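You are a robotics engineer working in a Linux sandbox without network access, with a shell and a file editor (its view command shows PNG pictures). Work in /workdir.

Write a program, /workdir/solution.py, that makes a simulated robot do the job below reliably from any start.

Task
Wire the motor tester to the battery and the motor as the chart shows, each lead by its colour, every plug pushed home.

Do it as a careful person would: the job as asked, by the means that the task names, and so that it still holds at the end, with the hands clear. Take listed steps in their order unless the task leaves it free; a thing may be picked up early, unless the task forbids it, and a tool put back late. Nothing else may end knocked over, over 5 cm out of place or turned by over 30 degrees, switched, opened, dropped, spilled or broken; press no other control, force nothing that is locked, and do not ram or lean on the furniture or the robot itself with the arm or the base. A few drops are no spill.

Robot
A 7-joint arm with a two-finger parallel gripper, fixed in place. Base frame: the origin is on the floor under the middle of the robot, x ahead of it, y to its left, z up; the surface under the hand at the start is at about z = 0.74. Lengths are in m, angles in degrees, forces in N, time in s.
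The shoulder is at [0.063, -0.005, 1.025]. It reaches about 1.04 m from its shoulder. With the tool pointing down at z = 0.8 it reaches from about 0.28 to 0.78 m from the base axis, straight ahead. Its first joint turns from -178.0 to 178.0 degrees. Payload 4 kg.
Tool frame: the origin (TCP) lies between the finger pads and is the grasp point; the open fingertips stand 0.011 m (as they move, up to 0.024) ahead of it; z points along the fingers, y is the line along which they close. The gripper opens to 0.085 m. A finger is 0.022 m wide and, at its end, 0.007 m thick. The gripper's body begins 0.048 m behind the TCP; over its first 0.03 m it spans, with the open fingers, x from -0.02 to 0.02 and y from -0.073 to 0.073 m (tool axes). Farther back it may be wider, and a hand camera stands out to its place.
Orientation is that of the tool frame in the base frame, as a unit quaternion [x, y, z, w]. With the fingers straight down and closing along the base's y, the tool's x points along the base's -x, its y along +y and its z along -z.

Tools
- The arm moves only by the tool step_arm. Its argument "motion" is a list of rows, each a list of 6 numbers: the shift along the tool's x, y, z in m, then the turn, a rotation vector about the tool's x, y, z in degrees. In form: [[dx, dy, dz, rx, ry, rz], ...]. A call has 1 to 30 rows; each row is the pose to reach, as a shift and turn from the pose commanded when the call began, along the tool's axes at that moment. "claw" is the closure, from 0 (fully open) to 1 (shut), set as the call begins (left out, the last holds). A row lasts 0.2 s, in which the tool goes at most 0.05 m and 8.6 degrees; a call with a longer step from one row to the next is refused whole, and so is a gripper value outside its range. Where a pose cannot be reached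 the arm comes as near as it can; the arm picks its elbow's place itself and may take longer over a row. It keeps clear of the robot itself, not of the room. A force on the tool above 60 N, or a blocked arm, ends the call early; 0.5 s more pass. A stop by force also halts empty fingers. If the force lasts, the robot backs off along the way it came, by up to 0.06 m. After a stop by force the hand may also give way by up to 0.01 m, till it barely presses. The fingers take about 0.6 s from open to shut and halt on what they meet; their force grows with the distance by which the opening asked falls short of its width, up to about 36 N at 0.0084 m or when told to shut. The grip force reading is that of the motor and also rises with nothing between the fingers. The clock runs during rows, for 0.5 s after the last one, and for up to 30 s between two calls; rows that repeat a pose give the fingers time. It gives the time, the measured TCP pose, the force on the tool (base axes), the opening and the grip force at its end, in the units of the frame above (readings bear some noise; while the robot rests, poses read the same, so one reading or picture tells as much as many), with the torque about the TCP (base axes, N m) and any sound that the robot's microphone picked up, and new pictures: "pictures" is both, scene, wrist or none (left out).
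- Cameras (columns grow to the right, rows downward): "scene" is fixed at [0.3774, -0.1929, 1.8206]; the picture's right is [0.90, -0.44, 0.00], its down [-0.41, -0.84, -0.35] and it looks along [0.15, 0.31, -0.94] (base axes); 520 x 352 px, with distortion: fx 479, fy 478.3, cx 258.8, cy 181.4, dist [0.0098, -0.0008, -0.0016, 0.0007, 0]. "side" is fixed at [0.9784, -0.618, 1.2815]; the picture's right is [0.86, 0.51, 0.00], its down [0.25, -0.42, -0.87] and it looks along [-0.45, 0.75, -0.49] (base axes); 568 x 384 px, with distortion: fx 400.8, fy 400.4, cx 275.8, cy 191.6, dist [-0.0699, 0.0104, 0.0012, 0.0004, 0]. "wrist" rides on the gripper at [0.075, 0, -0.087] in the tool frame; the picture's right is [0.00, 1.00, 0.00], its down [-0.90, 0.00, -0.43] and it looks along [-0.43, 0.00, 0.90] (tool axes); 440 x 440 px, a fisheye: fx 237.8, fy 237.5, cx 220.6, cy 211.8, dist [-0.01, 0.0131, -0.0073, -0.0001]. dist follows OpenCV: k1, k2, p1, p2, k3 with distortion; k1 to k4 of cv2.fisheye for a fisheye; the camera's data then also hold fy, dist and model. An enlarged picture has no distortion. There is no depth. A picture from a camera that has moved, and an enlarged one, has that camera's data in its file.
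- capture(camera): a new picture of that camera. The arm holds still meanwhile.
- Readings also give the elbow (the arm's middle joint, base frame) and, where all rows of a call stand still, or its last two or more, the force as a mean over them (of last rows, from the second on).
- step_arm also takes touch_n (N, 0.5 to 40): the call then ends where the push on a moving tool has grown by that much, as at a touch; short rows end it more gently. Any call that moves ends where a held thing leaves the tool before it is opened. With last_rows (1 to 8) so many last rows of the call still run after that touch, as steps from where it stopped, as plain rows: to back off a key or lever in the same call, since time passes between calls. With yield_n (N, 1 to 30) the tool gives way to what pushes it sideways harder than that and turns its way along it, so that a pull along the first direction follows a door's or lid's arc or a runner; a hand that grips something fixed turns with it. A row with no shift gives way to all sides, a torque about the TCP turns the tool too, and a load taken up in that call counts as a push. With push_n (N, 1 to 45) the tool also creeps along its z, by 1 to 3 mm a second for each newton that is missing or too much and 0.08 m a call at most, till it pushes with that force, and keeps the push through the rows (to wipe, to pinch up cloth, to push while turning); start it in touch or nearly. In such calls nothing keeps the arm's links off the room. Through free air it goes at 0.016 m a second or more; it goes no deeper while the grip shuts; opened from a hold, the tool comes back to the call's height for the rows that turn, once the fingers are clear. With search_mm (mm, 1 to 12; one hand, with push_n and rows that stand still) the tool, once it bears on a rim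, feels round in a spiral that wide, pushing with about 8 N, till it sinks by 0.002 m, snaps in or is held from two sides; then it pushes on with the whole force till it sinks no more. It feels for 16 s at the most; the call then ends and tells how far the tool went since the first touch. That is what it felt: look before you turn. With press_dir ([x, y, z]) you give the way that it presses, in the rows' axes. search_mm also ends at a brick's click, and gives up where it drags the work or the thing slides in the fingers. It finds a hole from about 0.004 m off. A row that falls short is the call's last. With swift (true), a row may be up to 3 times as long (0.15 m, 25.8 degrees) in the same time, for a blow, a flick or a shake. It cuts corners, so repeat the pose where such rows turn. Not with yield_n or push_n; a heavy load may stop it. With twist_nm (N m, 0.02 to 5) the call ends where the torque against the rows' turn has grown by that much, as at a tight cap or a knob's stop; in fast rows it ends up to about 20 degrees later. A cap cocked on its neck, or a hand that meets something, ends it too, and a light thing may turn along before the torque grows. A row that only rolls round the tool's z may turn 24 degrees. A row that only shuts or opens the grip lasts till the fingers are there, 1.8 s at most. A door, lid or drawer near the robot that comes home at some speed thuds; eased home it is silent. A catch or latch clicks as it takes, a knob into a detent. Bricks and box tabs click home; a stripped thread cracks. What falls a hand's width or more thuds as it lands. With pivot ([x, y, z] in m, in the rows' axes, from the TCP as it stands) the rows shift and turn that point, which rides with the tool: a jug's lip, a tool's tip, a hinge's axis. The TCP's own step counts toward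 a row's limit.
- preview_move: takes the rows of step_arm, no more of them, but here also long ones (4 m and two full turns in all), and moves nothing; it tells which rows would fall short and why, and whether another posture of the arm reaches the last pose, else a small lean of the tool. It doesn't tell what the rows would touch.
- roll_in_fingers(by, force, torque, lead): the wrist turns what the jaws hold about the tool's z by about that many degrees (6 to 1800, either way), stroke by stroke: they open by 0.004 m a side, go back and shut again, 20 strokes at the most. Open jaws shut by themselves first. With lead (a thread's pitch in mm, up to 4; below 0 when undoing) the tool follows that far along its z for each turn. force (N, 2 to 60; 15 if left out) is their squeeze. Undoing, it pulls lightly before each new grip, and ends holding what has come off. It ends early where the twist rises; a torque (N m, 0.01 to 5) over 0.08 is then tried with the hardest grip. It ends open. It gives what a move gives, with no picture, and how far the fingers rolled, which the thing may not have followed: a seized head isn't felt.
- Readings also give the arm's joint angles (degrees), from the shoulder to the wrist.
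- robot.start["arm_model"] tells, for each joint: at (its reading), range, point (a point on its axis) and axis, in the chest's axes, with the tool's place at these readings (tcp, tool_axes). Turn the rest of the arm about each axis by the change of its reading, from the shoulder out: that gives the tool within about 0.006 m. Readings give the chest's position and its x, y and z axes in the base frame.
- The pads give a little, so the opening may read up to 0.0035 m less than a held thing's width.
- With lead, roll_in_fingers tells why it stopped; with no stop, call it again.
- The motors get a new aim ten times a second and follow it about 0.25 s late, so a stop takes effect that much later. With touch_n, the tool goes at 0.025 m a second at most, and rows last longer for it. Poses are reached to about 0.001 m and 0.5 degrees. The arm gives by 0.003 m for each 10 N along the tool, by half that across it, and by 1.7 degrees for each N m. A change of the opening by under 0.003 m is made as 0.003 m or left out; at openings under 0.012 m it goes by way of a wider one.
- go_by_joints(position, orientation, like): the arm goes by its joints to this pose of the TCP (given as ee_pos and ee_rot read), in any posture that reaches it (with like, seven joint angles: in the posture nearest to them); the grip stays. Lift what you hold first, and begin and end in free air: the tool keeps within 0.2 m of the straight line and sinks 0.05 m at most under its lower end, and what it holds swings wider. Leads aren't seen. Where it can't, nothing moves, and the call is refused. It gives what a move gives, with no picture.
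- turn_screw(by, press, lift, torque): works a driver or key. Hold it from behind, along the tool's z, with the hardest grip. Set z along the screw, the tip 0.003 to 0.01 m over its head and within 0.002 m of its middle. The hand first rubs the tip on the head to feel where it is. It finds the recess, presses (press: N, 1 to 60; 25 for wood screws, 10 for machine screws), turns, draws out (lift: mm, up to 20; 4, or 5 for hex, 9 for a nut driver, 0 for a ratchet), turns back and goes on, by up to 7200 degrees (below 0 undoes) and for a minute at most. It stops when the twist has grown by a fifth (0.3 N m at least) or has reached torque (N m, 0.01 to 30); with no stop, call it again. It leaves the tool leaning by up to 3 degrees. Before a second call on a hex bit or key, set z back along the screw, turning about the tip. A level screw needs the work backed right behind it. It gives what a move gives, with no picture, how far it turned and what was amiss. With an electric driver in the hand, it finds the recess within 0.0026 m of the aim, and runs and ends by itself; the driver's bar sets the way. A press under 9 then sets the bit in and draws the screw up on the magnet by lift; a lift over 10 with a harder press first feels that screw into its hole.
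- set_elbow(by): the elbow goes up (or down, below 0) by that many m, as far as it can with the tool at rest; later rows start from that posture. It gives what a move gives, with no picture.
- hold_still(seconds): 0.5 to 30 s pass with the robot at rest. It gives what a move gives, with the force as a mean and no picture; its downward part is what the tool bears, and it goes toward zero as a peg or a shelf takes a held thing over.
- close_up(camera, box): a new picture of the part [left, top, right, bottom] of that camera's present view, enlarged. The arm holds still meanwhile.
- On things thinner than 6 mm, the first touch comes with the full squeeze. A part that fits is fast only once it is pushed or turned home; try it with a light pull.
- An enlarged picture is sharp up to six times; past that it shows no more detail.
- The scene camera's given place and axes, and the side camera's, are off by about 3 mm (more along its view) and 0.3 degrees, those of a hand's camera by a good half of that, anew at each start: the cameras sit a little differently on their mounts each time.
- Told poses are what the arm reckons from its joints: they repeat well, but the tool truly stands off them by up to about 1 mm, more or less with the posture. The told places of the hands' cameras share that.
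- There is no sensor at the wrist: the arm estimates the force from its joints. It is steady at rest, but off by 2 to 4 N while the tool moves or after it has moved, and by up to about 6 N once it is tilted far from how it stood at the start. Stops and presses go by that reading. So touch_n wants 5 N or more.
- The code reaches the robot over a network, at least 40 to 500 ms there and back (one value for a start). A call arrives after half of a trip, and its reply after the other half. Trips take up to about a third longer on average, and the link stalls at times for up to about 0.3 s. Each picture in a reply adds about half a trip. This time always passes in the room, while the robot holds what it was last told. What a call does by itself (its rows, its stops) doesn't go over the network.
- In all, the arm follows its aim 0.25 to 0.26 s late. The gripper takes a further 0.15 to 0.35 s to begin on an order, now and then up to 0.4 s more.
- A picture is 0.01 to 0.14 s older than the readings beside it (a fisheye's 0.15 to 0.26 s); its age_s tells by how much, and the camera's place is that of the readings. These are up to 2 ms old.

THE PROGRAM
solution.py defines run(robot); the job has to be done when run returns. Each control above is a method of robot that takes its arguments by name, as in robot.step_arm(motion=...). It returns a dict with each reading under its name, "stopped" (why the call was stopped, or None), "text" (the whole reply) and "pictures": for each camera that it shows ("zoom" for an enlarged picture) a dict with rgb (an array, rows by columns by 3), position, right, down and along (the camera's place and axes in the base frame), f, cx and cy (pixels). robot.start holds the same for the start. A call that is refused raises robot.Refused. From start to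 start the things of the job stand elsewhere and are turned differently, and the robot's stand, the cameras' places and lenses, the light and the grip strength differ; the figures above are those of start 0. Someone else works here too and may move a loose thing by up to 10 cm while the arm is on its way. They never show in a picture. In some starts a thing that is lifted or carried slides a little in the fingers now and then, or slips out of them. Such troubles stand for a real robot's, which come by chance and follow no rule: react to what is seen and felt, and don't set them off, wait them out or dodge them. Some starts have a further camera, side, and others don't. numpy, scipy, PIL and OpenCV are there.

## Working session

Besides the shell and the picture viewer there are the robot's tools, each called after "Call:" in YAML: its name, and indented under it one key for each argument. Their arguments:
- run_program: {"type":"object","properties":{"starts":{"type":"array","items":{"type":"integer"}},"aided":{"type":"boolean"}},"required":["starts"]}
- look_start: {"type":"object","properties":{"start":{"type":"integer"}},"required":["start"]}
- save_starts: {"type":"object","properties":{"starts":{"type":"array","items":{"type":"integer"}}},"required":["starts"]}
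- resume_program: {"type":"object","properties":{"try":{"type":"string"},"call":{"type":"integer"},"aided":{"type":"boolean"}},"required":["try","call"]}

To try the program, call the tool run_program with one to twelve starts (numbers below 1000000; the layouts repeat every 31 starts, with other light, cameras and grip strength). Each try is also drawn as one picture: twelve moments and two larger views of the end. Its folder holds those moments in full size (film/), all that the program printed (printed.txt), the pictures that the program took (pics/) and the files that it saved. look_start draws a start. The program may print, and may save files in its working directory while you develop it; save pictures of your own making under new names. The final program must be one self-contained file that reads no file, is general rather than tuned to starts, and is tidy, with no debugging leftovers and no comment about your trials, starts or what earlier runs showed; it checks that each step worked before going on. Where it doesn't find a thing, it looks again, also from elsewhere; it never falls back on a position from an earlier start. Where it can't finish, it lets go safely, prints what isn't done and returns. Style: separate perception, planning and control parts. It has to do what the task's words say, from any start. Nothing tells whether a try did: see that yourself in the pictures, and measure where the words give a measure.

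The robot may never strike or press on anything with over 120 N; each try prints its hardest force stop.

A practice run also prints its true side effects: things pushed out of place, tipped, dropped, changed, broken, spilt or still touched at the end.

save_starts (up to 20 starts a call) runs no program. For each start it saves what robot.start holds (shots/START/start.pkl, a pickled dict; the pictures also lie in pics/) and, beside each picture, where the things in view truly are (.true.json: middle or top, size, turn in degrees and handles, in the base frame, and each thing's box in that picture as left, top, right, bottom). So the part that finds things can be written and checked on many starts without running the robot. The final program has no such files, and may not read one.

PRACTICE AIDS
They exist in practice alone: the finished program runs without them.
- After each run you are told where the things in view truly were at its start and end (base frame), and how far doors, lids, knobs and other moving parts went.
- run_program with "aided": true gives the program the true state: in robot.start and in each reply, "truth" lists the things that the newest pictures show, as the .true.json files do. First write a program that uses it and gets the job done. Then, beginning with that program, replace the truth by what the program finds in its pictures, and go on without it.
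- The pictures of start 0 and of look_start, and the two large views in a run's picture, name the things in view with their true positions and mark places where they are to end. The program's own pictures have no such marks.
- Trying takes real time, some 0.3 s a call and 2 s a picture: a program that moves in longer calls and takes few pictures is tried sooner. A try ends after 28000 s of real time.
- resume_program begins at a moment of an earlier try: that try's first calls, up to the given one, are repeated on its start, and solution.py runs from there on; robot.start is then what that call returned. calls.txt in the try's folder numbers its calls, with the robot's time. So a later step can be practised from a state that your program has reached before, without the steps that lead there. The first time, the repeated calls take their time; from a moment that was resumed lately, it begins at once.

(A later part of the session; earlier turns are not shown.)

```bash
cd /workdir && cat src/21_rings.py src/22_bench.py src/23_plugs.py
```

```text
# ---- Sockets and devices ---------------------------------------------------------------

class Ring(NamedTuple):
    view: View
    pixel: np.ndarray
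    point: np.ndarray
    redness: float


def ring_outline(white, hole, radius):
    """The ellipse round a dark spot that has a white ring of about that radius, or None."""
    angles = np.linspace(0, 2 * np.pi, 48, endpoint=False)
    rays = np.column_stack([np.cos(angles), np.sin(angles)])
    reach = np.linspace(0, 1.7 * radius, 70)
    profiles = sample(white, hole + rays[:, None] * reach[:, None])
    outline = []
    for ray, profile in zip(rays, profiles):
        fallen = np.flatnonzero((profile < 0.8 * np.maximum.accumulate(profile))
                                & (np.maximum.accumulate(profile) > 1.15 * profile[0] + 5))
        if len(fallen):
            top = profile[:fallen[0]].argmax()
            half = (profile[top] + profile[fallen[0]:fallen[0] + 8].min()) / 2
            k = top + np.argmax(profile[top:] < half)
            outline.append(hole + ray * np.interp(half, profile[[k, k - 1]], reach[[k, k - 1]]))
    outline = kept = np.array(outline, np.float32)
    for tolerance in (0.2, 0.1, 0.06, 0.05):
        if len(kept) < 32:
            return None
        centre, axes, angle = cv2.fitEllipse(kept)
        half_axes = np.maximum(np.array(axes) / 2, 1e-3)
        offsets = (outline - centre) @ on_table(0, 0, angle, 0).R[:2, :2] / half_axes
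        kept = outline[np.abs(np.linalg.norm(offsets, axis=1) - 1) < tolerance]
    if len(kept) < 36 or np.linalg.norm(hole - centre) > 0.25 * half_axes.max():
        return None
    return np.array(centre), half_axes


def find_rings(view):
    """The white rings of the sockets in an enlarged picture."""
    height = TABLE + DEVICES["tester"]["sockets"][0][2] * MM

    def expected_radius(pixel):
        return view.focal[0] * RING_RADIUS / view.pose.local(view.on_plane(pixel, height))[2]

    white = cv2.GaussianBlur(view.rgb.min(axis=2).astype(np.float32), (0, 0), 0.7)
    radius = np.clip(expected_radius(np.array(white.shape[::-1]) / 2), 6, 60)
    smooth = cv2.GaussianBlur(white, (0, 0), radius / 12)
    pits = cv2.morphologyEx(smooth, cv2.MORPH_CLOSE, disc(0.55 * radius)) - smooth
    pits = cv2.GaussianBlur(pits, (0, 0), radius / 10)
    rows, cols = np.nonzero((pits > 14) & (pits == cv2.dilate(pits, disc(0.4 * radius))))
    rings = []
    for k in np.argsort(-pits[rows, cols])[:150]:
        hole = np.array([cols[k], rows[k]], float)
        radius = expected_radius(hole)
        found = ring_outline(white, hole, radius) if radius > 5 and view.inside(hole, radius) else None
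        if found is None or not 0.75 < found[1].max() / radius < 1.3:
            continue
        if all(np.linalg.norm(found[0] - ring.pixel) > radius for ring in rings):
            around = found[0] + 1.3 * found[1].max() * unit(grid((-1, -0.4, 0.4, 1), (-1, -0.4, 0.4, 1)))
            red, green, _ = np.median(sample(view.rgb, around), axis=0)
            rings.append(Ring(view, found[0], view.on_plane(found[0], height), (red - green) / (red + green + 20)))
    return rings


def socket_places(name):
    return np.array(DEVICES[name]["sockets"], float) * MM


def match_device(name, rings, needed):
    """The device's pose from the spacing of its sockets, and the rings that are left over."""
    model, best = socket_places(name), None
    points = np.array([ring.point for ring in rings]).reshape(-1, 3) * [1, 1, 0]
    for (i, first), (j, second) in itertools.permutations(enumerate(rings), 2):
        span = points[j] - points[i]
        if name == "battery":
            plausible = first.redness > second.redness + 0.2
        else:
            plausible = np.cross(points[i] - first.view.pose.p, span)[2] < 0
        for a, b in itertools.combinations(range(len(model)), 2):
            if not plausible or abs(np.linalg.norm(span) / (model[b, 0] - model[a, 0]) - 1) > 0.07:
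                continue
            origin = (points[i] + points[j]) / 2 - unit(span) * (model[a, 0] + model[b, 0]) / 2
            pose = on_table(*origin[:2], heading_of(span), TABLE)
            gaps = np.linalg.norm((pose.apply(model) * [1, 1, 0])[:, None] - points, axis=2)
            misses = np.minimum(gaps.min(axis=1), 5 * MM)
            if (misses < 5 * MM).sum() >= needed and (best is None or misses.sum() < best[0]):
                best = misses.sum(), pose, [r for r, gap in zip(rings, gaps.min(axis=0)) if gap > 12 * MM]
    return (None, rings) if best is None else best[1:]


def match_covered_battery(tester, rings):
    """The pose of a battery that stands square beside the tester and shows only one socket, or None."""
    rings = [ring for ring in rings if tester.local(ring.point)[0] < -0.12]
    counts = [sum(np.linalg.norm(ring.point - other.point) < 12 * MM for other in rings) for ring in rings]
    if max(counts, default=0) < 2:
        return None
    ring = rings[np.argmax(counts)]
    origin = ring.point - tester.R @ socket_places("battery")[0 if ring.redness > 0.3 else 1]
    return Pose(np.array([*origin[:2], TABLE]), tester.R)


def match_devices(rings, lenient):
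    """Rough poses of the three devices, or None."""
    poses = {}
    for name, needed in (("tester", 4), ("battery", 2), ("motor", 3)):
        poses[name], rings = match_device(name, rings, needed)
    if lenient and poses["tester"] and not poses["battery"]:
        poses["battery"] = match_covered_battery(poses["tester"], rings)
    return poses if all(poses.values()) else None


class Calibration(NamedTuple):
    """How far the joints' readings are off, and the camera from its given place on the hand."""
    joints: np.ndarray
    camera: Pose

    def corrected(self, kinematics, view):
        return kinematics.drift(view.joints, self.joints).then(view.pose).then(self.camera)


def refine_devices(rough, rings, kinematics):
    """The device poses and the calibration that fit the sightings of the sockets best.

    Also gives, for each device, the number of its sockets whose places two sightings or more bear out.
    """
    sightings = [(name, place, ring) for name, pose in rough.items() for place in socket_places(name) for ring in rings
                 if np.linalg.norm((ring.point - pose.apply(place))[:2]) < 15 * MM]

    def unpack(x):
        poses = {name: on_table(*(pose.p[:2] + MM * d[:2]), heading_of(pose.R[:, 0]) + d[2], TABLE + MM * d[3])
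                 for (name, pose), d in zip(rough.items(), x[13:].reshape(-1, 4))}
        return poses, Calibration(x[:7], Pose(MM * x[7:10], Rotation.from_rotvec(x[10:13], degrees=True).as_matrix()))

    def misses(x):
        poses, calibration = unpack(x)
        cameras = {view: calibration.corrected(kinematics, view) for view in {ring.view for ring in rings}}
        local = [cameras[ring.view].local(poses[name].apply(place)) for name, place, ring in sightings]
        return np.array([(ring.view.pixels(p) - ring.pixel) * p[2] / ring.view.focal
                         for p, (_, _, ring) in zip(local, sightings)]).reshape(-1, 2)

    def residuals(x):
        poses = unpack(x)[0]
        askew = heading_of(poses["tester"].R.T @ poses["battery"].R[:, 0])
        return np.concatenate([misses(x).ravel() / (0.25 * MM), x / spread, [askew]])

    spread = np.array([0.1] * 7 + [1.5] * 3 + [0.15] * 3 + [30, 30, 20, 0.3] * len(rough))
    x = 0 * spread
    for tolerance in (2 * MM, 1 * MM):
        x = least_squares(residuals, x, loss="soft_l1", max_nfev=60).x
        sightings = [sighting for sighting, miss in zip(sightings, misses(x)) if np.linalg.norm(miss) < tolerance]
    counts = Counter((name, place[0]) for name, place, _ in sightings)
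    return *unpack(x), Counter(name for (name, _), count in counts.items() if count >= 2)


# ---- Colours ---------------------------------------------------------------------------

HUES = {"red": (-45, 14), "orange": (14, 67), "yellow": (67, 112), "blue": (-150, -60)}
LYING = TABLE + PLUG_RADIUS
FINGER_ROW = 0.06


def balanced(rgb):
    """The picture's colours in units of its plain, light background."""
    pixels = rgb[::3, ::3].reshape(-1, 3).astype(np.float32)
    high, low = pixels.max(axis=1), pixels.min(axis=1)
    plain = (low > 0.45 * high) & (high > 0.55 * np.percentile(high, 90))
    return rgb.astype(np.float32) / np.maximum(np.median(pixels[plain] if plain.any() else pixels, axis=0), 1)


def ramp(values, zero, one):
    return np.clip((values - zero) / (one - zero), 0, 1)


def shades(colours):
    """For each lead's colour, for the pins' gold and for any colour, how much each pixel shows it (0 to 1)."""
    colours = cv2.GaussianBlur(colours, (0, 0), 0.7)
    red, green, blue = np.moveaxis(colours, 2, 0)
    light = colours.max(axis=2)
    purity = np.hypot(red - green, green - blue) / (light + 0.15)
    hue = np.degrees(np.arctan2(green - blue, red - green))
    coloured = ramp(purity, 0.16, 0.34)
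    maps = {name: coloured * ramp(np.minimum(hue - low, high - hue), -4, 4) for name, (low, high) in HUES.items()}
    plain = ((light > 0.6) & (purity < 0.12)).astype(np.float32)
    size = (max(light.shape) // 4 | 1,) * 2
    light = light * (cv2.blur(plain, size) + 0.02) / (cv2.blur(light * plain, size) + 0.02)
    maps["black"] = ramp(light, 0.7, 0.5) * (1 - coloured)
    maps["gold"] = np.maximum(ramp(purity, 0.08, 0.2) * ramp(np.abs(hue - 78), 40, 25), ramp(light, 1.15, 1.3))
    maps["any"] = np.maximum(coloured, maps["black"])
    return {name: values.astype(np.float32) for name, values in maps.items()}


class Sight:
    """What a view shows of the leads."""

    def __init__(self, view, colours=None):
        self.view = view
        self.maps = shades(balanced(view.rgb) if colours is None else colours)

    def shows(self, name, points):
        pixels = self.view.project(points)
        return sample(self.maps[name], pixels) * self.view.inside(pixels)


def from_above(tiles, frame, half_size):
    """Joins pictures taken from one place into a sight straight down on the area round the frame's origin."""
    eye = tiles[0].pose.p
    focal = (eye[2] - LYING) / (0.7 * MM)
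    width, height = (2 * np.array(half_size) / (0.7 * MM)).astype(int)
    offset = frame.local(eye)[:2] * [1, -1] / (0.7 * MM)
    view = View(dict(rgb=np.ones((height, width, 3), np.float32), position=eye, right=frame.R[:, 0], down=-frame.R[:, 1],
                     along=-UP, f=focal, cx=width / 2 + offset[0], cy=height / 2 + offset[1]))
    points = view.on_plane(np.dstack(np.meshgrid(np.arange(width), np.arange(height))), LYING)
    for tile in sorted(tiles, key=lambda tile: tile.focal[0]):
        pixels = tile.project(points)
        inside = tile.inside(pixels, 2) & (pixels[..., 1] < tile.centre[1] + FINGER_ROW * tile.focal[1])
        view.rgb[inside] = sample(balanced(tile.rgb), pixels[inside])
    return Sight(view, view.rgb)


# ---- Plugs and cables ------------------------------------------------------------------

class Piece(NamedTuple):
    """A plug's body or as long a piece of cable: its front, the way it points, and how well that fits the pictures."""
    front: np.ndarray
    axis: np.ndarray
    radius: float = PLUG_RADIUS
    match: float = 1.0

    def at(self, along):
        return self.front + along * self.axis

    @property
    def middle(self):
        return self.at(-BODY_LENGTH / 2)

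    @property
    def pitch(self):
        return math.degrees(math.asin(self.axis[2]))

    @property
    def is_plug(self):
        return self.radius == PLUG_RADIUS

    def turned_round(self):
        return self._replace(front=self.at(-BODY_LENGTH), axis=-self.axis)


def mirrored(half):
    return np.vstack([half, np.array(half) * [1, -1, 1, -1, 1, 1]])


# Points on outlines: along and across (mm), the outward way, the depth of an end face, and the weight.
PIN = mirrored([(s, 2, 0, 1, 0, 0.6) for s in (4, 7, 10, 13)] + [(16, 0.3, 1, 0, 0, 1.2)])
FRONT = mirrored([(0, 3.4, 1, 0, 4.4, 0.8), (0, 4.6, 1, 0, 3.3, 0.8)])
BODY = mirrored([(s, 5.9, 0, 1, 0, 1) for s in np.linspace(-25.5, -2, 7)])
REAR = mirrored([(-27.5, 4.9, -1, 0, -3, 0.8), (-32, 3.2, 0, 1, 0, 0.7), (-35, 2.7, 0, 1, 0, 0.7),
                 (-40, 2, 0, 1, 0, 0.5), (-44, 2, 0, 1, 0, 0.5)])
SHOULDER = mirrored([(s, 5.9, 0, 1, 0, 1) for s in (-20, -22.5, -25)]
                    + [(-26.7, 4.9, -1, 0, -1.5, 2), (-31, 3.3, 0, 1, 0, 1), (-34, 2.8, 0, 1, 0, 1)])
CABLE = mirrored([(s, 2, 0, 1, 0, 1) for s in np.linspace(-23.5, -4, 7)])


def outline_of(colour, radius):
    """The parts of the outline of a plug or a cable, each with its colour."""
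    return [(colour, np.vstack([FRONT, BODY, REAR])), ("gold", PIN)] if radius == PLUG_RADIUS else [(colour, CABLE)]


def outline_match(sight, outline, fronts, axes, gaps):
    """For each pose of a piece, the contrast (up to 1) across its outline, sampled at the gaps (mm) from it."""
    rays = unit(fronts - BODY_LENGTH / 2 * axes - sight.view.pose.p)
    across = np.cross(axes, rays)
    slant = np.abs((axes * rays).sum(axis=1)) / np.linalg.norm(across, axis=1)
    total = 0
    for name, part in outline:
        s, y, out_s, out_y, depth, weight = part.T
        for gap, sign in itertools.product(gaps, (-1, 1)):
            step = gap if sign > 0 else -np.minimum(gap, np.where(out_s, gap, np.abs(y) - 0.6))
            along = s + step * out_s + slant[:, None] * depth
            points = along[..., None] * axes[:, None] + (y + step * out_y)[:, None] * unit(across)[:, None]
            total = total - sign * sight.shows(name, fronts[:, None] + MM * points) @ weight
    return total / len(gaps) / sum(part[:, 5].sum() for _, part in outline)


def climb(score, start, steps, halvings):
    """The parameters with the best score near the start, and that score; score takes a batch."""
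    moves = grid(*[(0, -step, step) if step else (0,) for step in steps])
    best = np.array(start, float)
    for _ in range(halvings + 1):
        for _ in range(12):
            values = score(best + moves)
            best = best + moves[values.argmax()]
            if values.argmax() == 0:
                break
        moves = moves / 2
    return best, values.max()


def fronts_and_axes(middles, headings, pitches):
    heading, pitch = np.radians(headings), np.radians(pitches)
    axes = np.stack([np.cos(heading) * np.cos(pitch), np.sin(heading) * np.cos(pitch), np.sin(pitch)], axis=-1)
    return middles + BODY_LENGTH / 2 * axes, axes


def thickness_of(sight, colour, hidden):
    """How far (m) each pixel lies within a thing of that colour; hidden blocks and bulky things count as nothing."""
    view = sight.view
    solid = cv2.morphologyEx((sight.maps[colour] > 0.5).astype(np.uint8), cv2.MORPH_CLOSE, disc(1))
    solid[view.covered(hidden)] = 0
    pixel = view.pose.local(view.on_plane(np.array(solid.shape[::-1]) / 2, LYING))[2] / view.focal[0]
    thickness = cv2.distanceTransform(solid, cv2.DIST_L2, 5) * pixel
    off_bulk = cv2.distanceTransform((thickness < 12 * MM).astype(np.uint8), cv2.DIST_L2, 5) * pixel
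    return thickness * (off_bulk > 18 * MM)


def spread_out(points, spacing):
    """Those of the points that are not within the spacing of an earlier one that is kept."""
    kept = []
    while len(points):
        kept.append(points[0])
        points = points[np.linalg.norm(points - points[0], axis=1) > spacing]
    return np.array(kept).reshape(-1, 3)


def find_plugs(sight, colour, hidden):
    """The plugs of a colour that a sight shows, taken to lie flat; the best match comes first."""
    thickness = thickness_of(sight, colour, hidden)
    rows, cols = np.nonzero(thickness > 3.6 * MM)
    pixels = np.column_stack([cols, rows])[np.argsort(-thickness[rows, cols])]
    seeds = spread_out(sight.view.on_plane(pixels, LYING), 3 * MM)[:500]
    x = np.array([[*seed, heading, 0] for seed in seeds for heading in range(0, 360, 10)]).reshape(-1, 5)

    def score(x, gaps=(1.2, 2.6)):
        return outline_match(sight, outline_of(colour, PLUG_RADIUS), *fronts_and_axes(x[:, :3], *x[:, 3:].T), gaps)

    values, found = score(x, gaps=(3,)) if len(x) else np.zeros(1), []
    while values.max() > 0.3 and len(found) < 16:
        start = x[values.argmax()]
        values[(np.linalg.norm(x[:, :3] - start[:3], axis=1) < 8 * MM) & (np.abs(wrap(x[:, 3] - start[3])) < 45)] = 0
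        best, match = climb(score, start, (2 * MM, 2 * MM, 0, 5, 0), 2)
        found.append(Piece(*fronts_and_axes(best[:3], *best[3:]), match=match))
    return distinct([plug for plug in found if plug.match > 0.5])


def distinct(plugs):
    """The plugs by their match, without those that are a poorer sighting of another."""
    plugs = sorted(plugs, key=lambda plug: -plug.match)
    return [plug for k, plug in enumerate(plugs)
            if all(np.linalg.norm(plug.middle - other.middle) > 28 * MM for other in plugs[:k])]


def find_cable(sight, colour, hidden):
    """The fairly straight pieces of a lead's cable that a sight shows, taken to lie flat."""
    thickness = thickness_of(sight, colour, hidden)
    rows, cols = np.nonzero(thickness > 1.2 * MM)
    points = sight.view.on_plane(np.column_stack([cols, rows]), TABLE + CABLE_RADIUS)
    found = []
    for seed in spread_out(points, 8 * MM):
        near = points[np.linalg.norm(points - seed, axis=1) < 14 * MM]
        if len(near) > 10:
            (across, along), ways = np.linalg.eigh(np.cov(near[:, :2].T))
            if across < (1.6 * MM) ** 2 and along > (6 * MM) ** 2:
                front, axis = fronts_and_axes(near.mean(axis=0), heading_of(ways[:, 1]), 0)
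                match = outline_match(sight, outline_of(colour, CABLE_RADIUS), front[None], axis[None], gaps=(2, 4))[0]
                found.append(Piece(front, axis, CABLE_RADIUS, match))
    return [piece for piece in found if piece.match > 0.55]


def fit_piece(sights, colour, piece):
    """The piece's pose in space from sights that were taken from different places."""
    frame = on_table(*piece.middle[:2], heading_of(piece.axis), TABLE + piece.radius)
    outline = outline_of(colour, piece.radius)

    def poses(x):
        return fronts_and_axes(frame.apply(x[..., :3] * MM), heading_of(piece.axis) + x[..., 3], x[..., 4])

    def score(*gaps):
        return lambda x: np.mean([outline_match(sight, outline, *poses(x), gaps) for sight in sights], axis=0)

    slide, aside = (1, 0) if piece.is_plug else (0, 14)
    starts = grid((0,), np.arange(-aside, aside + 1, 2), np.arange(0, 2.5 * aside + 1, 4), (0,), (0,))
    best = starts[(score(2.6)(starts) - np.linalg.norm(starts, axis=1) / 200).argmax()]
    best, _ = climb(score(1.2, 2.6), best, (1.5 * slide, 1.5, 4, 4, 8 * slide), 1)
    best, match = climb(score(0.4, 0.9, 1.6), best, (0.5 * slide, 0.5, 1.5, 1.5, 4 * slide), 2)
    if best[2] < 1.5:
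        best, match = climb(score(0.4, 0.9, 1.6), best * [1, 1, 0, 1, 0], (0.5 * slide, 0.5, 0, 1.5, 0), 2)
    return Piece(*poses(best), piece.radius, match)


def stand_out(sight, colour, seat):
    """How far the plug in a socket stands out from home, or None if no plug of that colour is in it."""
    outs = np.arange(-3, 16, 0.25) * MM
    fronts, axes = seat.front - outs[:, None] * seat.axis, np.tile(seat.axis, (len(outs), 1))
    values = outline_match(sight, [(colour, SHOULDER)], fronts, axes, gaps=(0.6, 1.2, 2))
    return outs[values.argmax()] if values.max() > 0.3 else None


# ---- Leads -----------------------------------------------------------------------------

SURE = 0.65
LONGEST_HOP = 55 * MM


class Lead(NamedTuple):
    """A lead as it lies. Of its two ends a seated one comes first, and one that is not seen is guessed."""
    ends: np.ndarray
    plugs: dict  # the loose plugs that are seen, by the number of their end
    loose: tuple  # the numbers of the ends that are not seated
    pieces: list  # the plugs and pieces of cable by which it may be taken
    arcs: np.ndarray  # how far along the lead each piece lies from the two ends

    def shows(self, end):
        return end in self.plugs and self.plugs[end].match > SURE


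def trace_lead(plugs, cable, root):
    """Links a lead's loose plugs and the root of its seated end, if any, with the pieces of its cable."""
    loose = (0, 1) if root is None else (1,)
    plugs = dict(zip(loose, distinct(plugs)))
    pieces = [*plugs.values(), *cable]
    points = np.array([root] * loose[0] + [piece.middle for piece in pieces])
    gaps = np.linalg.norm(points[:, None, :2] - points[:, :2], axis=2)
    ways = shortest_path(np.where(gaps < LONGEST_HOP, gaps, 0), directed=False)
    linked = np.where(ways < 1.5 * LEAD_LENGTH, ways, -1)
    known = loose[0] + len(plugs)
    first = 0 if known else linked[(linked >= 0).sum(axis=1).argmax()].argmax()
    ends = [first, 1 if known == 2 else linked[first].argmax()]
    near = ways[loose[0]:, ends].min(axis=1, keepdims=True)
    far = np.maximum(np.maximum(linked, gaps)[loose[0]:, ends], LEAD_LENGTH - near)
    arcs = np.where(ways[loose[0]:, ends] == near, near, far)
    off_plugs = gaps[loose[0]:, loose[0]:known].min(axis=1, initial=math.inf)
    kept = [k for k, piece in enumerate(pieces) if near[k, 0] < LEAD_LENGTH
            and (piece.match > SURE if piece.is_plug else off_plugs[k] > 38 * MM)]
    return Lead(points[ends], plugs, loose, [pieces[k] for k in kept], arcs[kept])
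```

```bash
cd /workdir && cat src/24_chart.py src/30_plan.py src/31_transfer.py
```

```text
# ---- The chart -------------------------------------------------------------------------

def read_chart(views, plane):
    """The colours of the lines that leave the chart's sockets from left to right, and their middle's x; or None.

    The sockets stand in the order of those on the bench: battery, tester, motor.
    """
    sights, readings = [Sight(view) for view in views], []
    across = np.arange(-0.36, 0.36, MM)
    for slope, height in itertools.product(np.arange(-0.16, 0.17, 0.04), np.arange(0.06, 0.3, 3 * MM)):
        points = plane.apply(np.column_stack([across, 0 * across, height + slope * across]))
        ink = np.max([[sight.shows(colour, points) for colour in COLOURS] for sight in sights], axis=0)
        edges = np.flatnonzero(np.diff(ink.sum(axis=0) > 0.5, prepend=False, append=False)).reshape(-1, 2)
        edges = [(a, b) for a, b in edges if 2 <= b - a <= 18]
        lines = [COLOURS[ink[:, a:b].sum(axis=1).argmax()] for a, b in edges]
        for k in range(len(lines) - 9):
            row = tuple(lines[k:k + 10])
            if sorted(row[2:7]) == sorted(row[:2] + row[7:]) == sorted(COLOURS):
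                readings.append((row, across[(edges[k][0] + edges[k + 9][1]) // 2]))
    for row, count in Counter(row for row, _ in readings).items():
        if count >= 8 and count > 0.8 * len(readings):
            return row, np.median([middle for _, middle in readings])
    return None


# ======================================================================================
# Planning
# ======================================================================================

TRAVEL_HEIGHT = TABLE + 0.29
HOVER = 0.075
WRIST_BACK = 0.285
WRIST_REACH = 0.68
POLE = np.array([-0.08, 0.0])


class Route(NamedTuple):
    """The way to a goal: by the joints to a pose high over the table, and from there straight down."""
    high: Pose
    posture: np.ndarray
    goal: Pose
    cost: float


class Reach:
    """Finds postures and routes for the arm."""

    def __init__(self, kinematics):
        self.kinematics = kinematics
        self.shoulder = kinematics.points[1] * [1, 0, 1]

    def high_pose(self, pose):
        """The pose over this one from which the arm can swing without meeting anything."""
        p = np.array([*pose.p[:2], max(pose.p[2], TRAVEL_HEIGHT)])
        for _ in range(round((p[2] - pose.p[2]) / 0.01)):
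            wrist = p - WRIST_BACK * pose.R[:, 2] - self.shoulder
            if np.linalg.norm(wrist) > WRIST_REACH:
                p -= 0.01 * unit(wrist * [1, 1, 0])
        return Pose(p, pose.R)

    def ease(self, q):
        """How far the postures are from the joints' limits, the stand's pole and the table (about degrees)."""
        elbow = self.kinematics.forward(q)[2][:, 3]
        return np.min([self.kinematics.margin(q).min(axis=1),
                       300 * (np.linalg.norm(elbow[:, :2] - POLE, axis=1) - 0.13),
                       300 * (elbow[:, 0] - POLE[0] - 0.04),
                       100 * (elbow[:, 2] - TABLE - 0.2)], axis=0)

    def follow(self, q, poses):
        """The postures at the end of a path, and their least ease on the way."""
        least = self.ease(q)
        for pose in poses:
            q, reached = self.kinematics.solve(q, *pose, rounds=2)
            least = np.where(reached, np.minimum(least, self.ease(q)), -math.inf)
        return q, least

    def routes(self, now, goal, onward=()):
        """Routes to the goal in postures that can go on along the onward poses."""
        q, high = self.kinematics.postures(*goal), self.high_pose(goal)
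        if not len(q):
            return []
        top, ease = self.follow(q, straight(goal, high, step=0.05))
        ease = np.minimum(ease, self.follow(q, onward)[1])
        costs = np.maximum(0, 20 - ease) + 0.03 * np.abs(top - now).max(axis=1) + 0.03 * np.abs(q[:, 2])
        return [Route(high, top[k], goal, costs[k]) for k in np.flatnonzero(ease > 4)]


def plan_view(reach, now, mount, eye, target, heading):
    """Routes that bring the camera to about the eye, with its side of the hand to about the heading."""
    routes = []
    for inward in (0.0, 0.06, -0.06, 0.12, 0.18):
        place = eye - inward * unit(eye * [1, 1, 0])
        ray = target - place
        for turn in (0, 15, -15, 30, -30):
            slant = math.degrees(math.atan2(ray @ level(heading + turn), -ray[2]))
            axes = hand_axes(heading + turn, np.clip(0, slant - 5, slant + 20))
            routes += [route._replace(cost=route.cost + 0.1 * abs(turn) + 100 * abs(inward))
                       for route in reach.routes(now, Pose(place - axes @ mount.p, axes))]
        if len(routes) > 5 and min(route.cost for route in routes) < 15:
            break
    return routes


# ---- The bench -------------------------------------------------------------------------

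class Socket(NamedTuple):
    device: str
    seat: Piece

    @property
    def upright(self):
        return self.seat.pitch < -45


class Bench:
    """The devices, the chart behind them, the colour that belongs in each socket, and the sockets that are done."""

    def __init__(self, poses):
        self.frame = poses["tester"]
        self.facing = heading_of(self.frame.R[:, 1])
        self.devices = [block(pose, *b[:4], 0, b[4]) for name, pose in poses.items() for b in DEVICES[name]["blocks"]]
        self.chart = self.frame.then(Pose(np.array([0, 0.09, 0]), Rotation.from_euler("x", -36, degrees=True).as_matrix()))
        self.sockets = [Socket(name, Piece(poses[name].apply(place), poses[name].R @ DEVICES[name]["inward"]))
                        for name in ("battery", "tester", "motor") for place in socket_places(name)]
        self.wiring = ()
        self.seated = set()

    def fixtures(self):
        seats = [self.sockets[k].seat for k in self.seated]
        return self.devices + [block(frame_of(state_of(seat)), -48, 0, -6.5, 6.5, -6.5, 6.5) for seat in seats]

    def obstacles(self):
        return self.fixtures() + [block(self.chart, -245, 245, -12, 200, 0, 340)]

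    def sockets_of(self, colour):
        return [socket for socket, wanted in zip(self.sockets, self.wiring) if wanted == colour]

    def root(self, colour):
        """Where a lead's cable leaves its seated plug, or None."""
        return next((self.sockets[k].seat.at(SLEEVE_END) for k in self.seated if self.wiring[k] == colour), None)

    def open_colours(self):
        return [colour for colour in COLOURS if sum(self.wiring[k] == colour for k in self.seated) < 2]

    def under(self, sockets, places):
        """How deep the places lie within the part of the table that leads in these sockets come to cover."""
        span = [self.frame.local(socket.seat.front)[0] for socket in sockets if not socket.upright]
        x, y, _ = np.moveaxis(self.frame.local(places), -1, 0)
        return np.min([x - min(span) + 0.045, max(span) + 0.045 - x, y + 0.125], axis=0)


# ---- Taking and carrying ---------------------------------------------------------------

SETBACK = 4 * MM
CARRY_HEIGHT = TABLE + 0.085
PLUG_POINTS = MM * np.vstack([grid((0, -14, -28, -36), (-6, 6), (-6, 6)), [[8, 0, 0], [16, 0, 0]]])


def state_of(piece):
    """The place of a piece's front, its heading, its pitch and its roll."""
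    return np.array([*piece.front, heading_of(piece.axis), piece.pitch, 0])


def frame_of(state):
    """A piece's frame: the origin at its front, x along it, z down."""
    return Pose(state[:3], hand_axes(*state[3:]))


def by_way_of(*states):
    """The states after the first, in steps that the arm makes in a row."""
    way = []
    for a, b in itertools.pairwise(states):
        n = max(1, math.ceil(np.linalg.norm(b[:3] - a[:3]) / 0.02), math.ceil(np.linalg.norm(b[3:] - a[3:]) / 6))
        way += list(np.linspace(a, b, n + 1)[1:])
    return way


def placed(state, place, height):
    return np.array([*place[:2], height, *state[3:]])


class Grip(NamedTuple):
    """How a piece is taken: the hand's tilt, its opening, and how far the pads reach below the piece's axis."""
    tilt: float
    opening: float
    sink: float

    def tool(self):
        """The tool's pose in the piece's frame."""
        sin, cos = math.sin(math.radians(self.tilt)), math.cos(math.radians(self.tilt))
        p = [-SETBACK - PAD_HALF_WIDTH * cos - PAD_END * sin, 0, self.sink - PAD_HALF_WIDTH * sin - PAD_END * cos]
        return Pose(np.array(p), Rotation.from_euler("y", self.tilt, degrees=True).as_matrix())


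class Transfer(NamedTuple):
    """A way to take a piece of a lead from where it lies to a goal; the states are those of the piece."""
    grip: Grip
    lying: np.ndarray
    carry: list
    goal: np.ndarray
    cost: float

    def tool(self, state):
        return frame_of(state).then(self.grip.tool())

    def lookouts(self):
        """Two poses over the piece, from which the camera sees it from its left and from its right."""
        outward = abs(wrap(self.lying[3] - heading_of(self.lying))) < 60
        axes = hand_axes(self.lying[3], self.grip.tilt if outward else min(self.grip.tilt, 25))
        middle = frame_of(self.lying).apply([-BODY_LENGTH / 2, 0, 0])
        return [Pose(middle - axes @ [0.024, side, 0.127], axes) for side in (-0.04, 0.04)]

    def path(self, start):
        """All the poses of the tool from the start on."""
        grasp = self.tool(self.lying)
        above = grasp.shifted(HOVER * UP)
        return straight(start, above) + straight(above, grasp) + [self.tool(state) for state in (*self.carry, self.goal)]

    def way_back(self):
        return [self.tool(state) for state in (*self.carry[::-1], placed(self.lying, self.lying, self.lying[2] + 3 * MM))]

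    def is_clear(self, obstacles):
        held = np.concatenate([frame_of(state).apply(PLUG_POINTS) for state in self.carry[2:]])
        return (clearance(held, obstacles) > 4 * MM
                and hand_clearance(map(self.tool, self.carry), 12 * MM, obstacles) > 2 * MM
                and hand_clearance([*self.lookouts(), self.tool(self.goal)], self.grip.opening, obstacles) > 1.5 * MM)


class Errand(NamedTuple):
    """A piece of a lead, and a function that gives the transfers for it from a sighting of it and the sights."""
    piece: Piece
    plan: Callable
    cost: float = 0.0


def hand_clearance(poses, opening, obstacles):
    return clearance(np.concatenate([pose.apply(hand_points(opening)) for pose in poses]), obstacles)


def clutter(sights, colour, piece, grip):
    """How much of the table under the fingers, and of the piece itself, other things cover (0 to 1)."""
    frame, half = frame_of(state_of(piece)), grip.opening / 2 / MM
    sides = grid(np.arange(-11, 12, 2), (-1, 1), (max(5, piece.radius / MM + 2), *(half + np.array([0, 2.5, 5, 7.5, 11]))))
    tips = np.column_stack([MM * sides[:, 0], MM * sides[:, 1] * sides[:, 2], np.full(len(sides), PAD_END)])
    tips = frame.then(grip.tool()).apply(tips) * [1, 1, 0] + (piece.middle[2] - piece.radius / 3) * UP
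    body = frame.apply(MM * grid(np.arange(-36, 0, 2), (-1.5, 1.5), (-piece.radius / MM / 2,)))
    others = [name for name in COLOURS if name != colour]
    covered = [sight.shows("any", tips).mean() + sum(sight.shows(name, body).mean() for name in others)
               for sight in sights if sight.view.inside(sight.view.project(piece.middle))]
    return np.mean(covered or 0)


def grips_for(piece, colour, sights, obstacles, tilts):
    """The grips that the obstacles leave room for, each with its cost."""
    frame, found = frame_of(state_of(piece)), []
    for tilt, tilt_cost in tilts:
        options = []
        for opening, opening_cost in ((20 * MM, 0), (16 * MM, 3)) if piece.is_plug else ((14 * MM, 0),):
            grip = Grip(tilt, opening, 4.7 * MM)
            lowest = frame.then(grip.tool()).apply(hand_points(opening))[:, 2].min()
            grip = grip._replace(sink=grip.sink - excess(TABLE + 0.15 * piece.radius, lowest))
            grasp = frame.then(grip.tool())
            room = hand_clearance([grasp.shifted(height * UP) for height in (0, 0.02, 0.045, HOVER)], opening, obstacles)
            if room > 2 * MM:
                cost = tilt_cost + opening_cost + excess(6, room / MM) + 200 * clutter(sights, colour, piece, grip)
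                options.append((cost, grip))
        found += sorted(options)[:1]
    return found


def plan_takes(reach, now, errands, sights):
    """Routes to the first lookouts of the better transfers for the errands, each with its errand and transfer."""
    options, least = [], math.inf
    for errand in errands:
        for transfer in errand.plan(errand.piece, sights) if errand.cost < least else ():
            cost = errand.cost + transfer.cost
            if transfer.cost < 40 and cost < least:
                first, second = transfer.lookouts()
                for route in reach.routes(now, first, straight(first, second) + transfer.path(second)):
                    options.append((route._replace(cost=route.cost + cost), errand, transfer))
                    least = min(least, route.cost + cost)
    return options


def best_transfer(reach, joints, pose, transfers):
    """The best of the transfers that the arm can make from where it is, or None."""
    best, least = None, 70
    for transfer in transfers:
        cost = transfer.cost + 0.1 * abs(wrap(transfer.lying[3] - heading_of(pose.R[:, 0])))
        if cost < least:
            ease = reach.follow(joints[None], transfer.path(pose))[1][0]
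            if ease > 2 and cost + excess(20, ease) < least:
                best, least = transfer, cost + excess(20, ease)
    return best


# ---- Plugging --------------------------------------------------------------------------

def plan_plugging(bench, colour, socket, far_end, plug, sights):
    """Transfers, the best first, that take a plug to a socket without a twist in its lead, whose far end is given."""
    obstacles = bench.obstacles()
    if socket.upright:
        tilts = ((45, 0), (35, 4), (55, 4))
        ends = [(bench.facing + turn, -90, 0, abs(turn - 135) / 15) for turn in range(60, 271, 30)]
    else:
        tilts = ((10, 0), (25, 3), (40, 8))
        ends = [(heading_of(socket.seat.axis), 0, roll, abs(roll) / 3) for roll in (0, -15, 15)]
    lying, chord = state_of(plug), heading_of(plug.front - far_end)
    lying[3] = chord + wrap(lying[3] - chord)
    chord += wrap(heading_of(socket.seat.front - far_end) - chord)
    slackened = plug.front + 0.02 * unit(far_end - plug.front) * (bench.root(colour) is not None)
    before, transfers = socket.seat.at(-PIN_LENGTH - 9 * MM), []
    for grip_cost, grip in grips_for(plug, colour, sights, obstacles, tilts):
        for heading, pitch, roll, end_cost in ends:
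            seat = np.array([*socket.seat.front, chord + wrap(heading - chord), pitch, roll])
            for height in (CARRY_HEIGHT, CARRY_HEIGHT + 0.04):
                carry = by_way_of(lying, placed(lying, slackened, height), placed(seat, before, height),
                                  placed(seat, before, before[2]))
                transfer = Transfer(grip, lying, carry, seat, grip_cost + end_cost)
                if transfer.is_clear(obstacles):
                    transfers.append(transfer)
                    break
    return sorted(transfers, key=lambda transfer: transfer.cost)


def plan_regrips(reach, now, bench, index, out):
    """Routes to over a plug that stands out of its socket, each with a transfer whose way back leads to the table."""
    socket, colour = bench.sockets[index], bench.wiring[index]
    far_end = next(other for other in bench.sockets_of(colour) if other is not socket).seat.at(SLEEVE_END)
    x = bench.frame.local(0.75 * socket.seat.front + 0.25 * far_end)[0]
    place = bench.frame.apply([x, -0.13, PLUG_RADIUS])
    options = []
    for transfer in plan_plugging(bench, colour, socket, far_end, Piece(place, unit((place - far_end) * [1, 1, 0])), []):
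        grasp = transfer.tool(transfer.goal).shifted(-out * socket.seat.axis)
        above = grasp.shifted(HOVER * UP)
        options += [(route._replace(cost=route.cost + transfer.cost), grasp, transfer)
                    for route in reach.routes(now, above, straight(above, grasp) + transfer.way_back())]
    return options


def plan_order(bench, leads):
    """The order of the sockets, such that no lead is in the way of a later plug.

    Leads between front sockets come first, the nearest to the devices before the others. The arches up to the
    battery come last, the inner one before the outer one.
    """
    def depth(colour):
        return -bench.frame.local(leads[colour].ends)[:, 1].mean() if colour in leads else math.inf

    upright = [k for k, socket in enumerate(bench.sockets) if socket.upright]
    arched = [bench.wiring[k] for k in upright]
    colours = sorted((colour for colour in COLOURS if colour not in arched), key=depth) + arched
    return [k for colour in colours for k, wanted in enumerate(bench.wiring)
            if wanted == colour and k not in upright] + upright[::-1]


def end_for(bench, index, lead):
    """The loose end of a lead that lies best for a socket."""
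    first, second = (socket.seat.front for socket in bench.sockets_of(bench.wiring[index]))
    outward = bench.sockets[index].seat.front - (first + second) / 2
    return max(lead.loose, key=lambda end: lead.ends[end] @ outward)


def ends_to_clear(bench, index, leads):
    """The loose ends, each with its colour, that would be hard to get at once this socket's lead is seated."""
    colour = bench.wiring[index]
    lead, sockets = leads[colour], bench.sockets_of(colour)
    covered = [(other, end) for other in leads if other != colour for end in leads[other].loose
               if bench.root(colour) is None and bench.under(sockets, leads[other].ends[end]) > 0]
    return covered + [(colour, end) for end in lead.loose if end != end_for(bench, index, lead)
                      and not (lead.shows(end) and grips_for(lead.plugs[end], colour, [], bench.obstacles(), [(10, 0)]))]


# ---- Dragging --------------------------------------------------------------------------

DRAG_HEIGHT = TABLE + 0.06


def parking_cost(bench, sights, colour, places):
    """How bad the places are for a plug to lie at: among other leads, near the devices, or hard to reach."""
    crowd = 0
    for sight in sights:
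        others = cv2.blur(sum(sight.maps[name] for name in COLOURS if name != colour), (101, 101))
        pixels = sight.view.project(places)
        crowd = np.maximum(crowd, sample(others, pixels) * sight.view.inside(pixels))
    room = np.min([b.distance(places) for b in bench.fixtures()], axis=0)
    y, radius = bench.frame.local(places)[..., 1], np.linalg.norm(places[..., :2], axis=-1)
    return (200 * crowd + 600 * excess(0.07, room) + 300 * excess(bench.under(bench.sockets, places), -0.03)
            + 200 * excess(y, -0.03) + 1000 * excess(-0.25, y) + 300 * (excess(radius, 0.72) + excess(0.38, radius)))


def trailing(end, arc, handle, goals, root):
    """Where a loose end comes to lie if the lead is taken, at the arc's length from it, to the goals."""
    gaps = np.linalg.norm(end - goals, axis=1, keepdims=True) + 1e-6
    towed = goals + (end - goals) * np.minimum(1, max(arc, np.linalg.norm(end - handle)) / gaps)
    ahead = end - handle if root is None else arc * unit((goals - root) * [1, 1, 0])
    stiff = ramp(arc, 0.12, 0.04)
    return stiff * (goals + ahead) + (1 - stiff) * towed


def plan_shift(bench, colour, shift, piece, sights):
    """Transfers, the best first, that lift a piece of a lead and lay it down shifted, in line with a seated end."""
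    obstacles, root, turn, transfers = bench.obstacles(), bench.root(colour), 0, []
    if root is not None:
        askew = wrap(heading_of(piece.axis) - heading_of(piece.middle - root))
        turn = wrap(heading_of(piece.middle + shift - root) - heading_of(piece.middle - root))
        turn -= askew if piece.is_plug else wrap(2 * askew) / 2
    for way in (piece, piece.turned_round()):
        lying, height = state_of(way), max(DRAG_HEIGHT, way.front[2] + 0.03)
        front = way.middle + shift + BODY_LENGTH / 2 * level(lying[3] + turn)
        goal = np.array([*front[:2], TABLE + way.radius + 4 * MM, lying[3] + turn, 0, 0])
        carry = by_way_of(lying, placed(lying, lying, height), placed(goal, goal, height), goal)
        transfers += [Transfer(grip, lying, carry, goal, cost)
                      for cost, grip in grips_for(way, colour, sights, obstacles, ((0, 0), (20, 6), (40, 12)))]
    return sorted((transfer for transfer in transfers if transfer.is_clear(obstacles)), key=lambda transfer: transfer.cost)


def plan_drags(bench, leads, colour, end, sights, tried):
    """Errands, the best first, that bring an end of a lead into the open; places that were tried count as worse."""
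    lead, root, steps = leads[colour], bench.root(colour), np.arange(-0.24, 0.25, 0.02)
    shifts = grid(steps, steps, (0,))
    handles = np.array([piece.middle for piece in lead.pieces]).reshape(-1, 3)
    goals = handles[:, None] + shifts
    if not len(handles):
        return []
    foreign = [plug.middle for other in leads if other != colour for plug in leads[other].plugs.values()]
    costs = 0.5 * parking_cost(bench, sights, colour, goals) + 40 * np.linalg.norm(shifts, axis=1)
    costs += (30 * lead.arcs[:, end] + 15 * tries_at(tried, handles))[:, None]
    costs[bench.frame.local(goals)[..., 1] < -0.28] = math.inf
    for k, place in enumerate(lead.ends):
        arcs, after = lead.arcs[:, k, None], place
        if k in lead.loose:
            after = np.array([trailing(place, *case, root) for case in zip(arcs[:, 0], handles, goals)])
            costs += parking_cost(bench, sights, colour, after)
            costs += 600 * excess(0.05, np.linalg.norm(after - place, axis=2)) * (k == end)
            if root is not None and any(socket.upright for socket in bench.sockets_of(colour)):
                wrist = np.linalg.norm((after - WRIST_BACK * math.sqrt(0.5) * unit(after - root))[..., :2], axis=-1)
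                costs += 300 * (excess(0.43, wrist) + excess(wrist, WRIST_REACH))
        else:
            slack = np.maximum(arcs - 0.02, np.linalg.norm(handles - place, axis=1, keepdims=True))
            costs[np.linalg.norm(goals - place, axis=2) > slack] = math.inf
        costs += 100 * excess(0.6 * arcs, np.linalg.norm(goals - after, axis=2))
        line = goals + np.linspace(0, 1, 9)[:, None, None, None] * (after - goals)
        costs += 20 * (np.min([b.distance(line).min(axis=0) for b in bench.devices], axis=0) < 5 * MM)
        costs += sum(12 * (np.linalg.norm(line - plug, axis=3).min(axis=0) < 0.03) for plug in foreign)
    errands = [Errand(piece, functools.partial(plan_shift, bench, colour, shifts[row.argmin()]), row.min())
               for piece, row in zip(lead.pieces, costs) if row.min() < math.inf]
    return sorted(errands, key=lambda errand: errand.cost)


def tries_at(tried, places):
    return (np.linalg.norm(places[..., None, :] - np.reshape(tried, (-1, 3)), axis=-1) < 0.02).sum(axis=-1)
```

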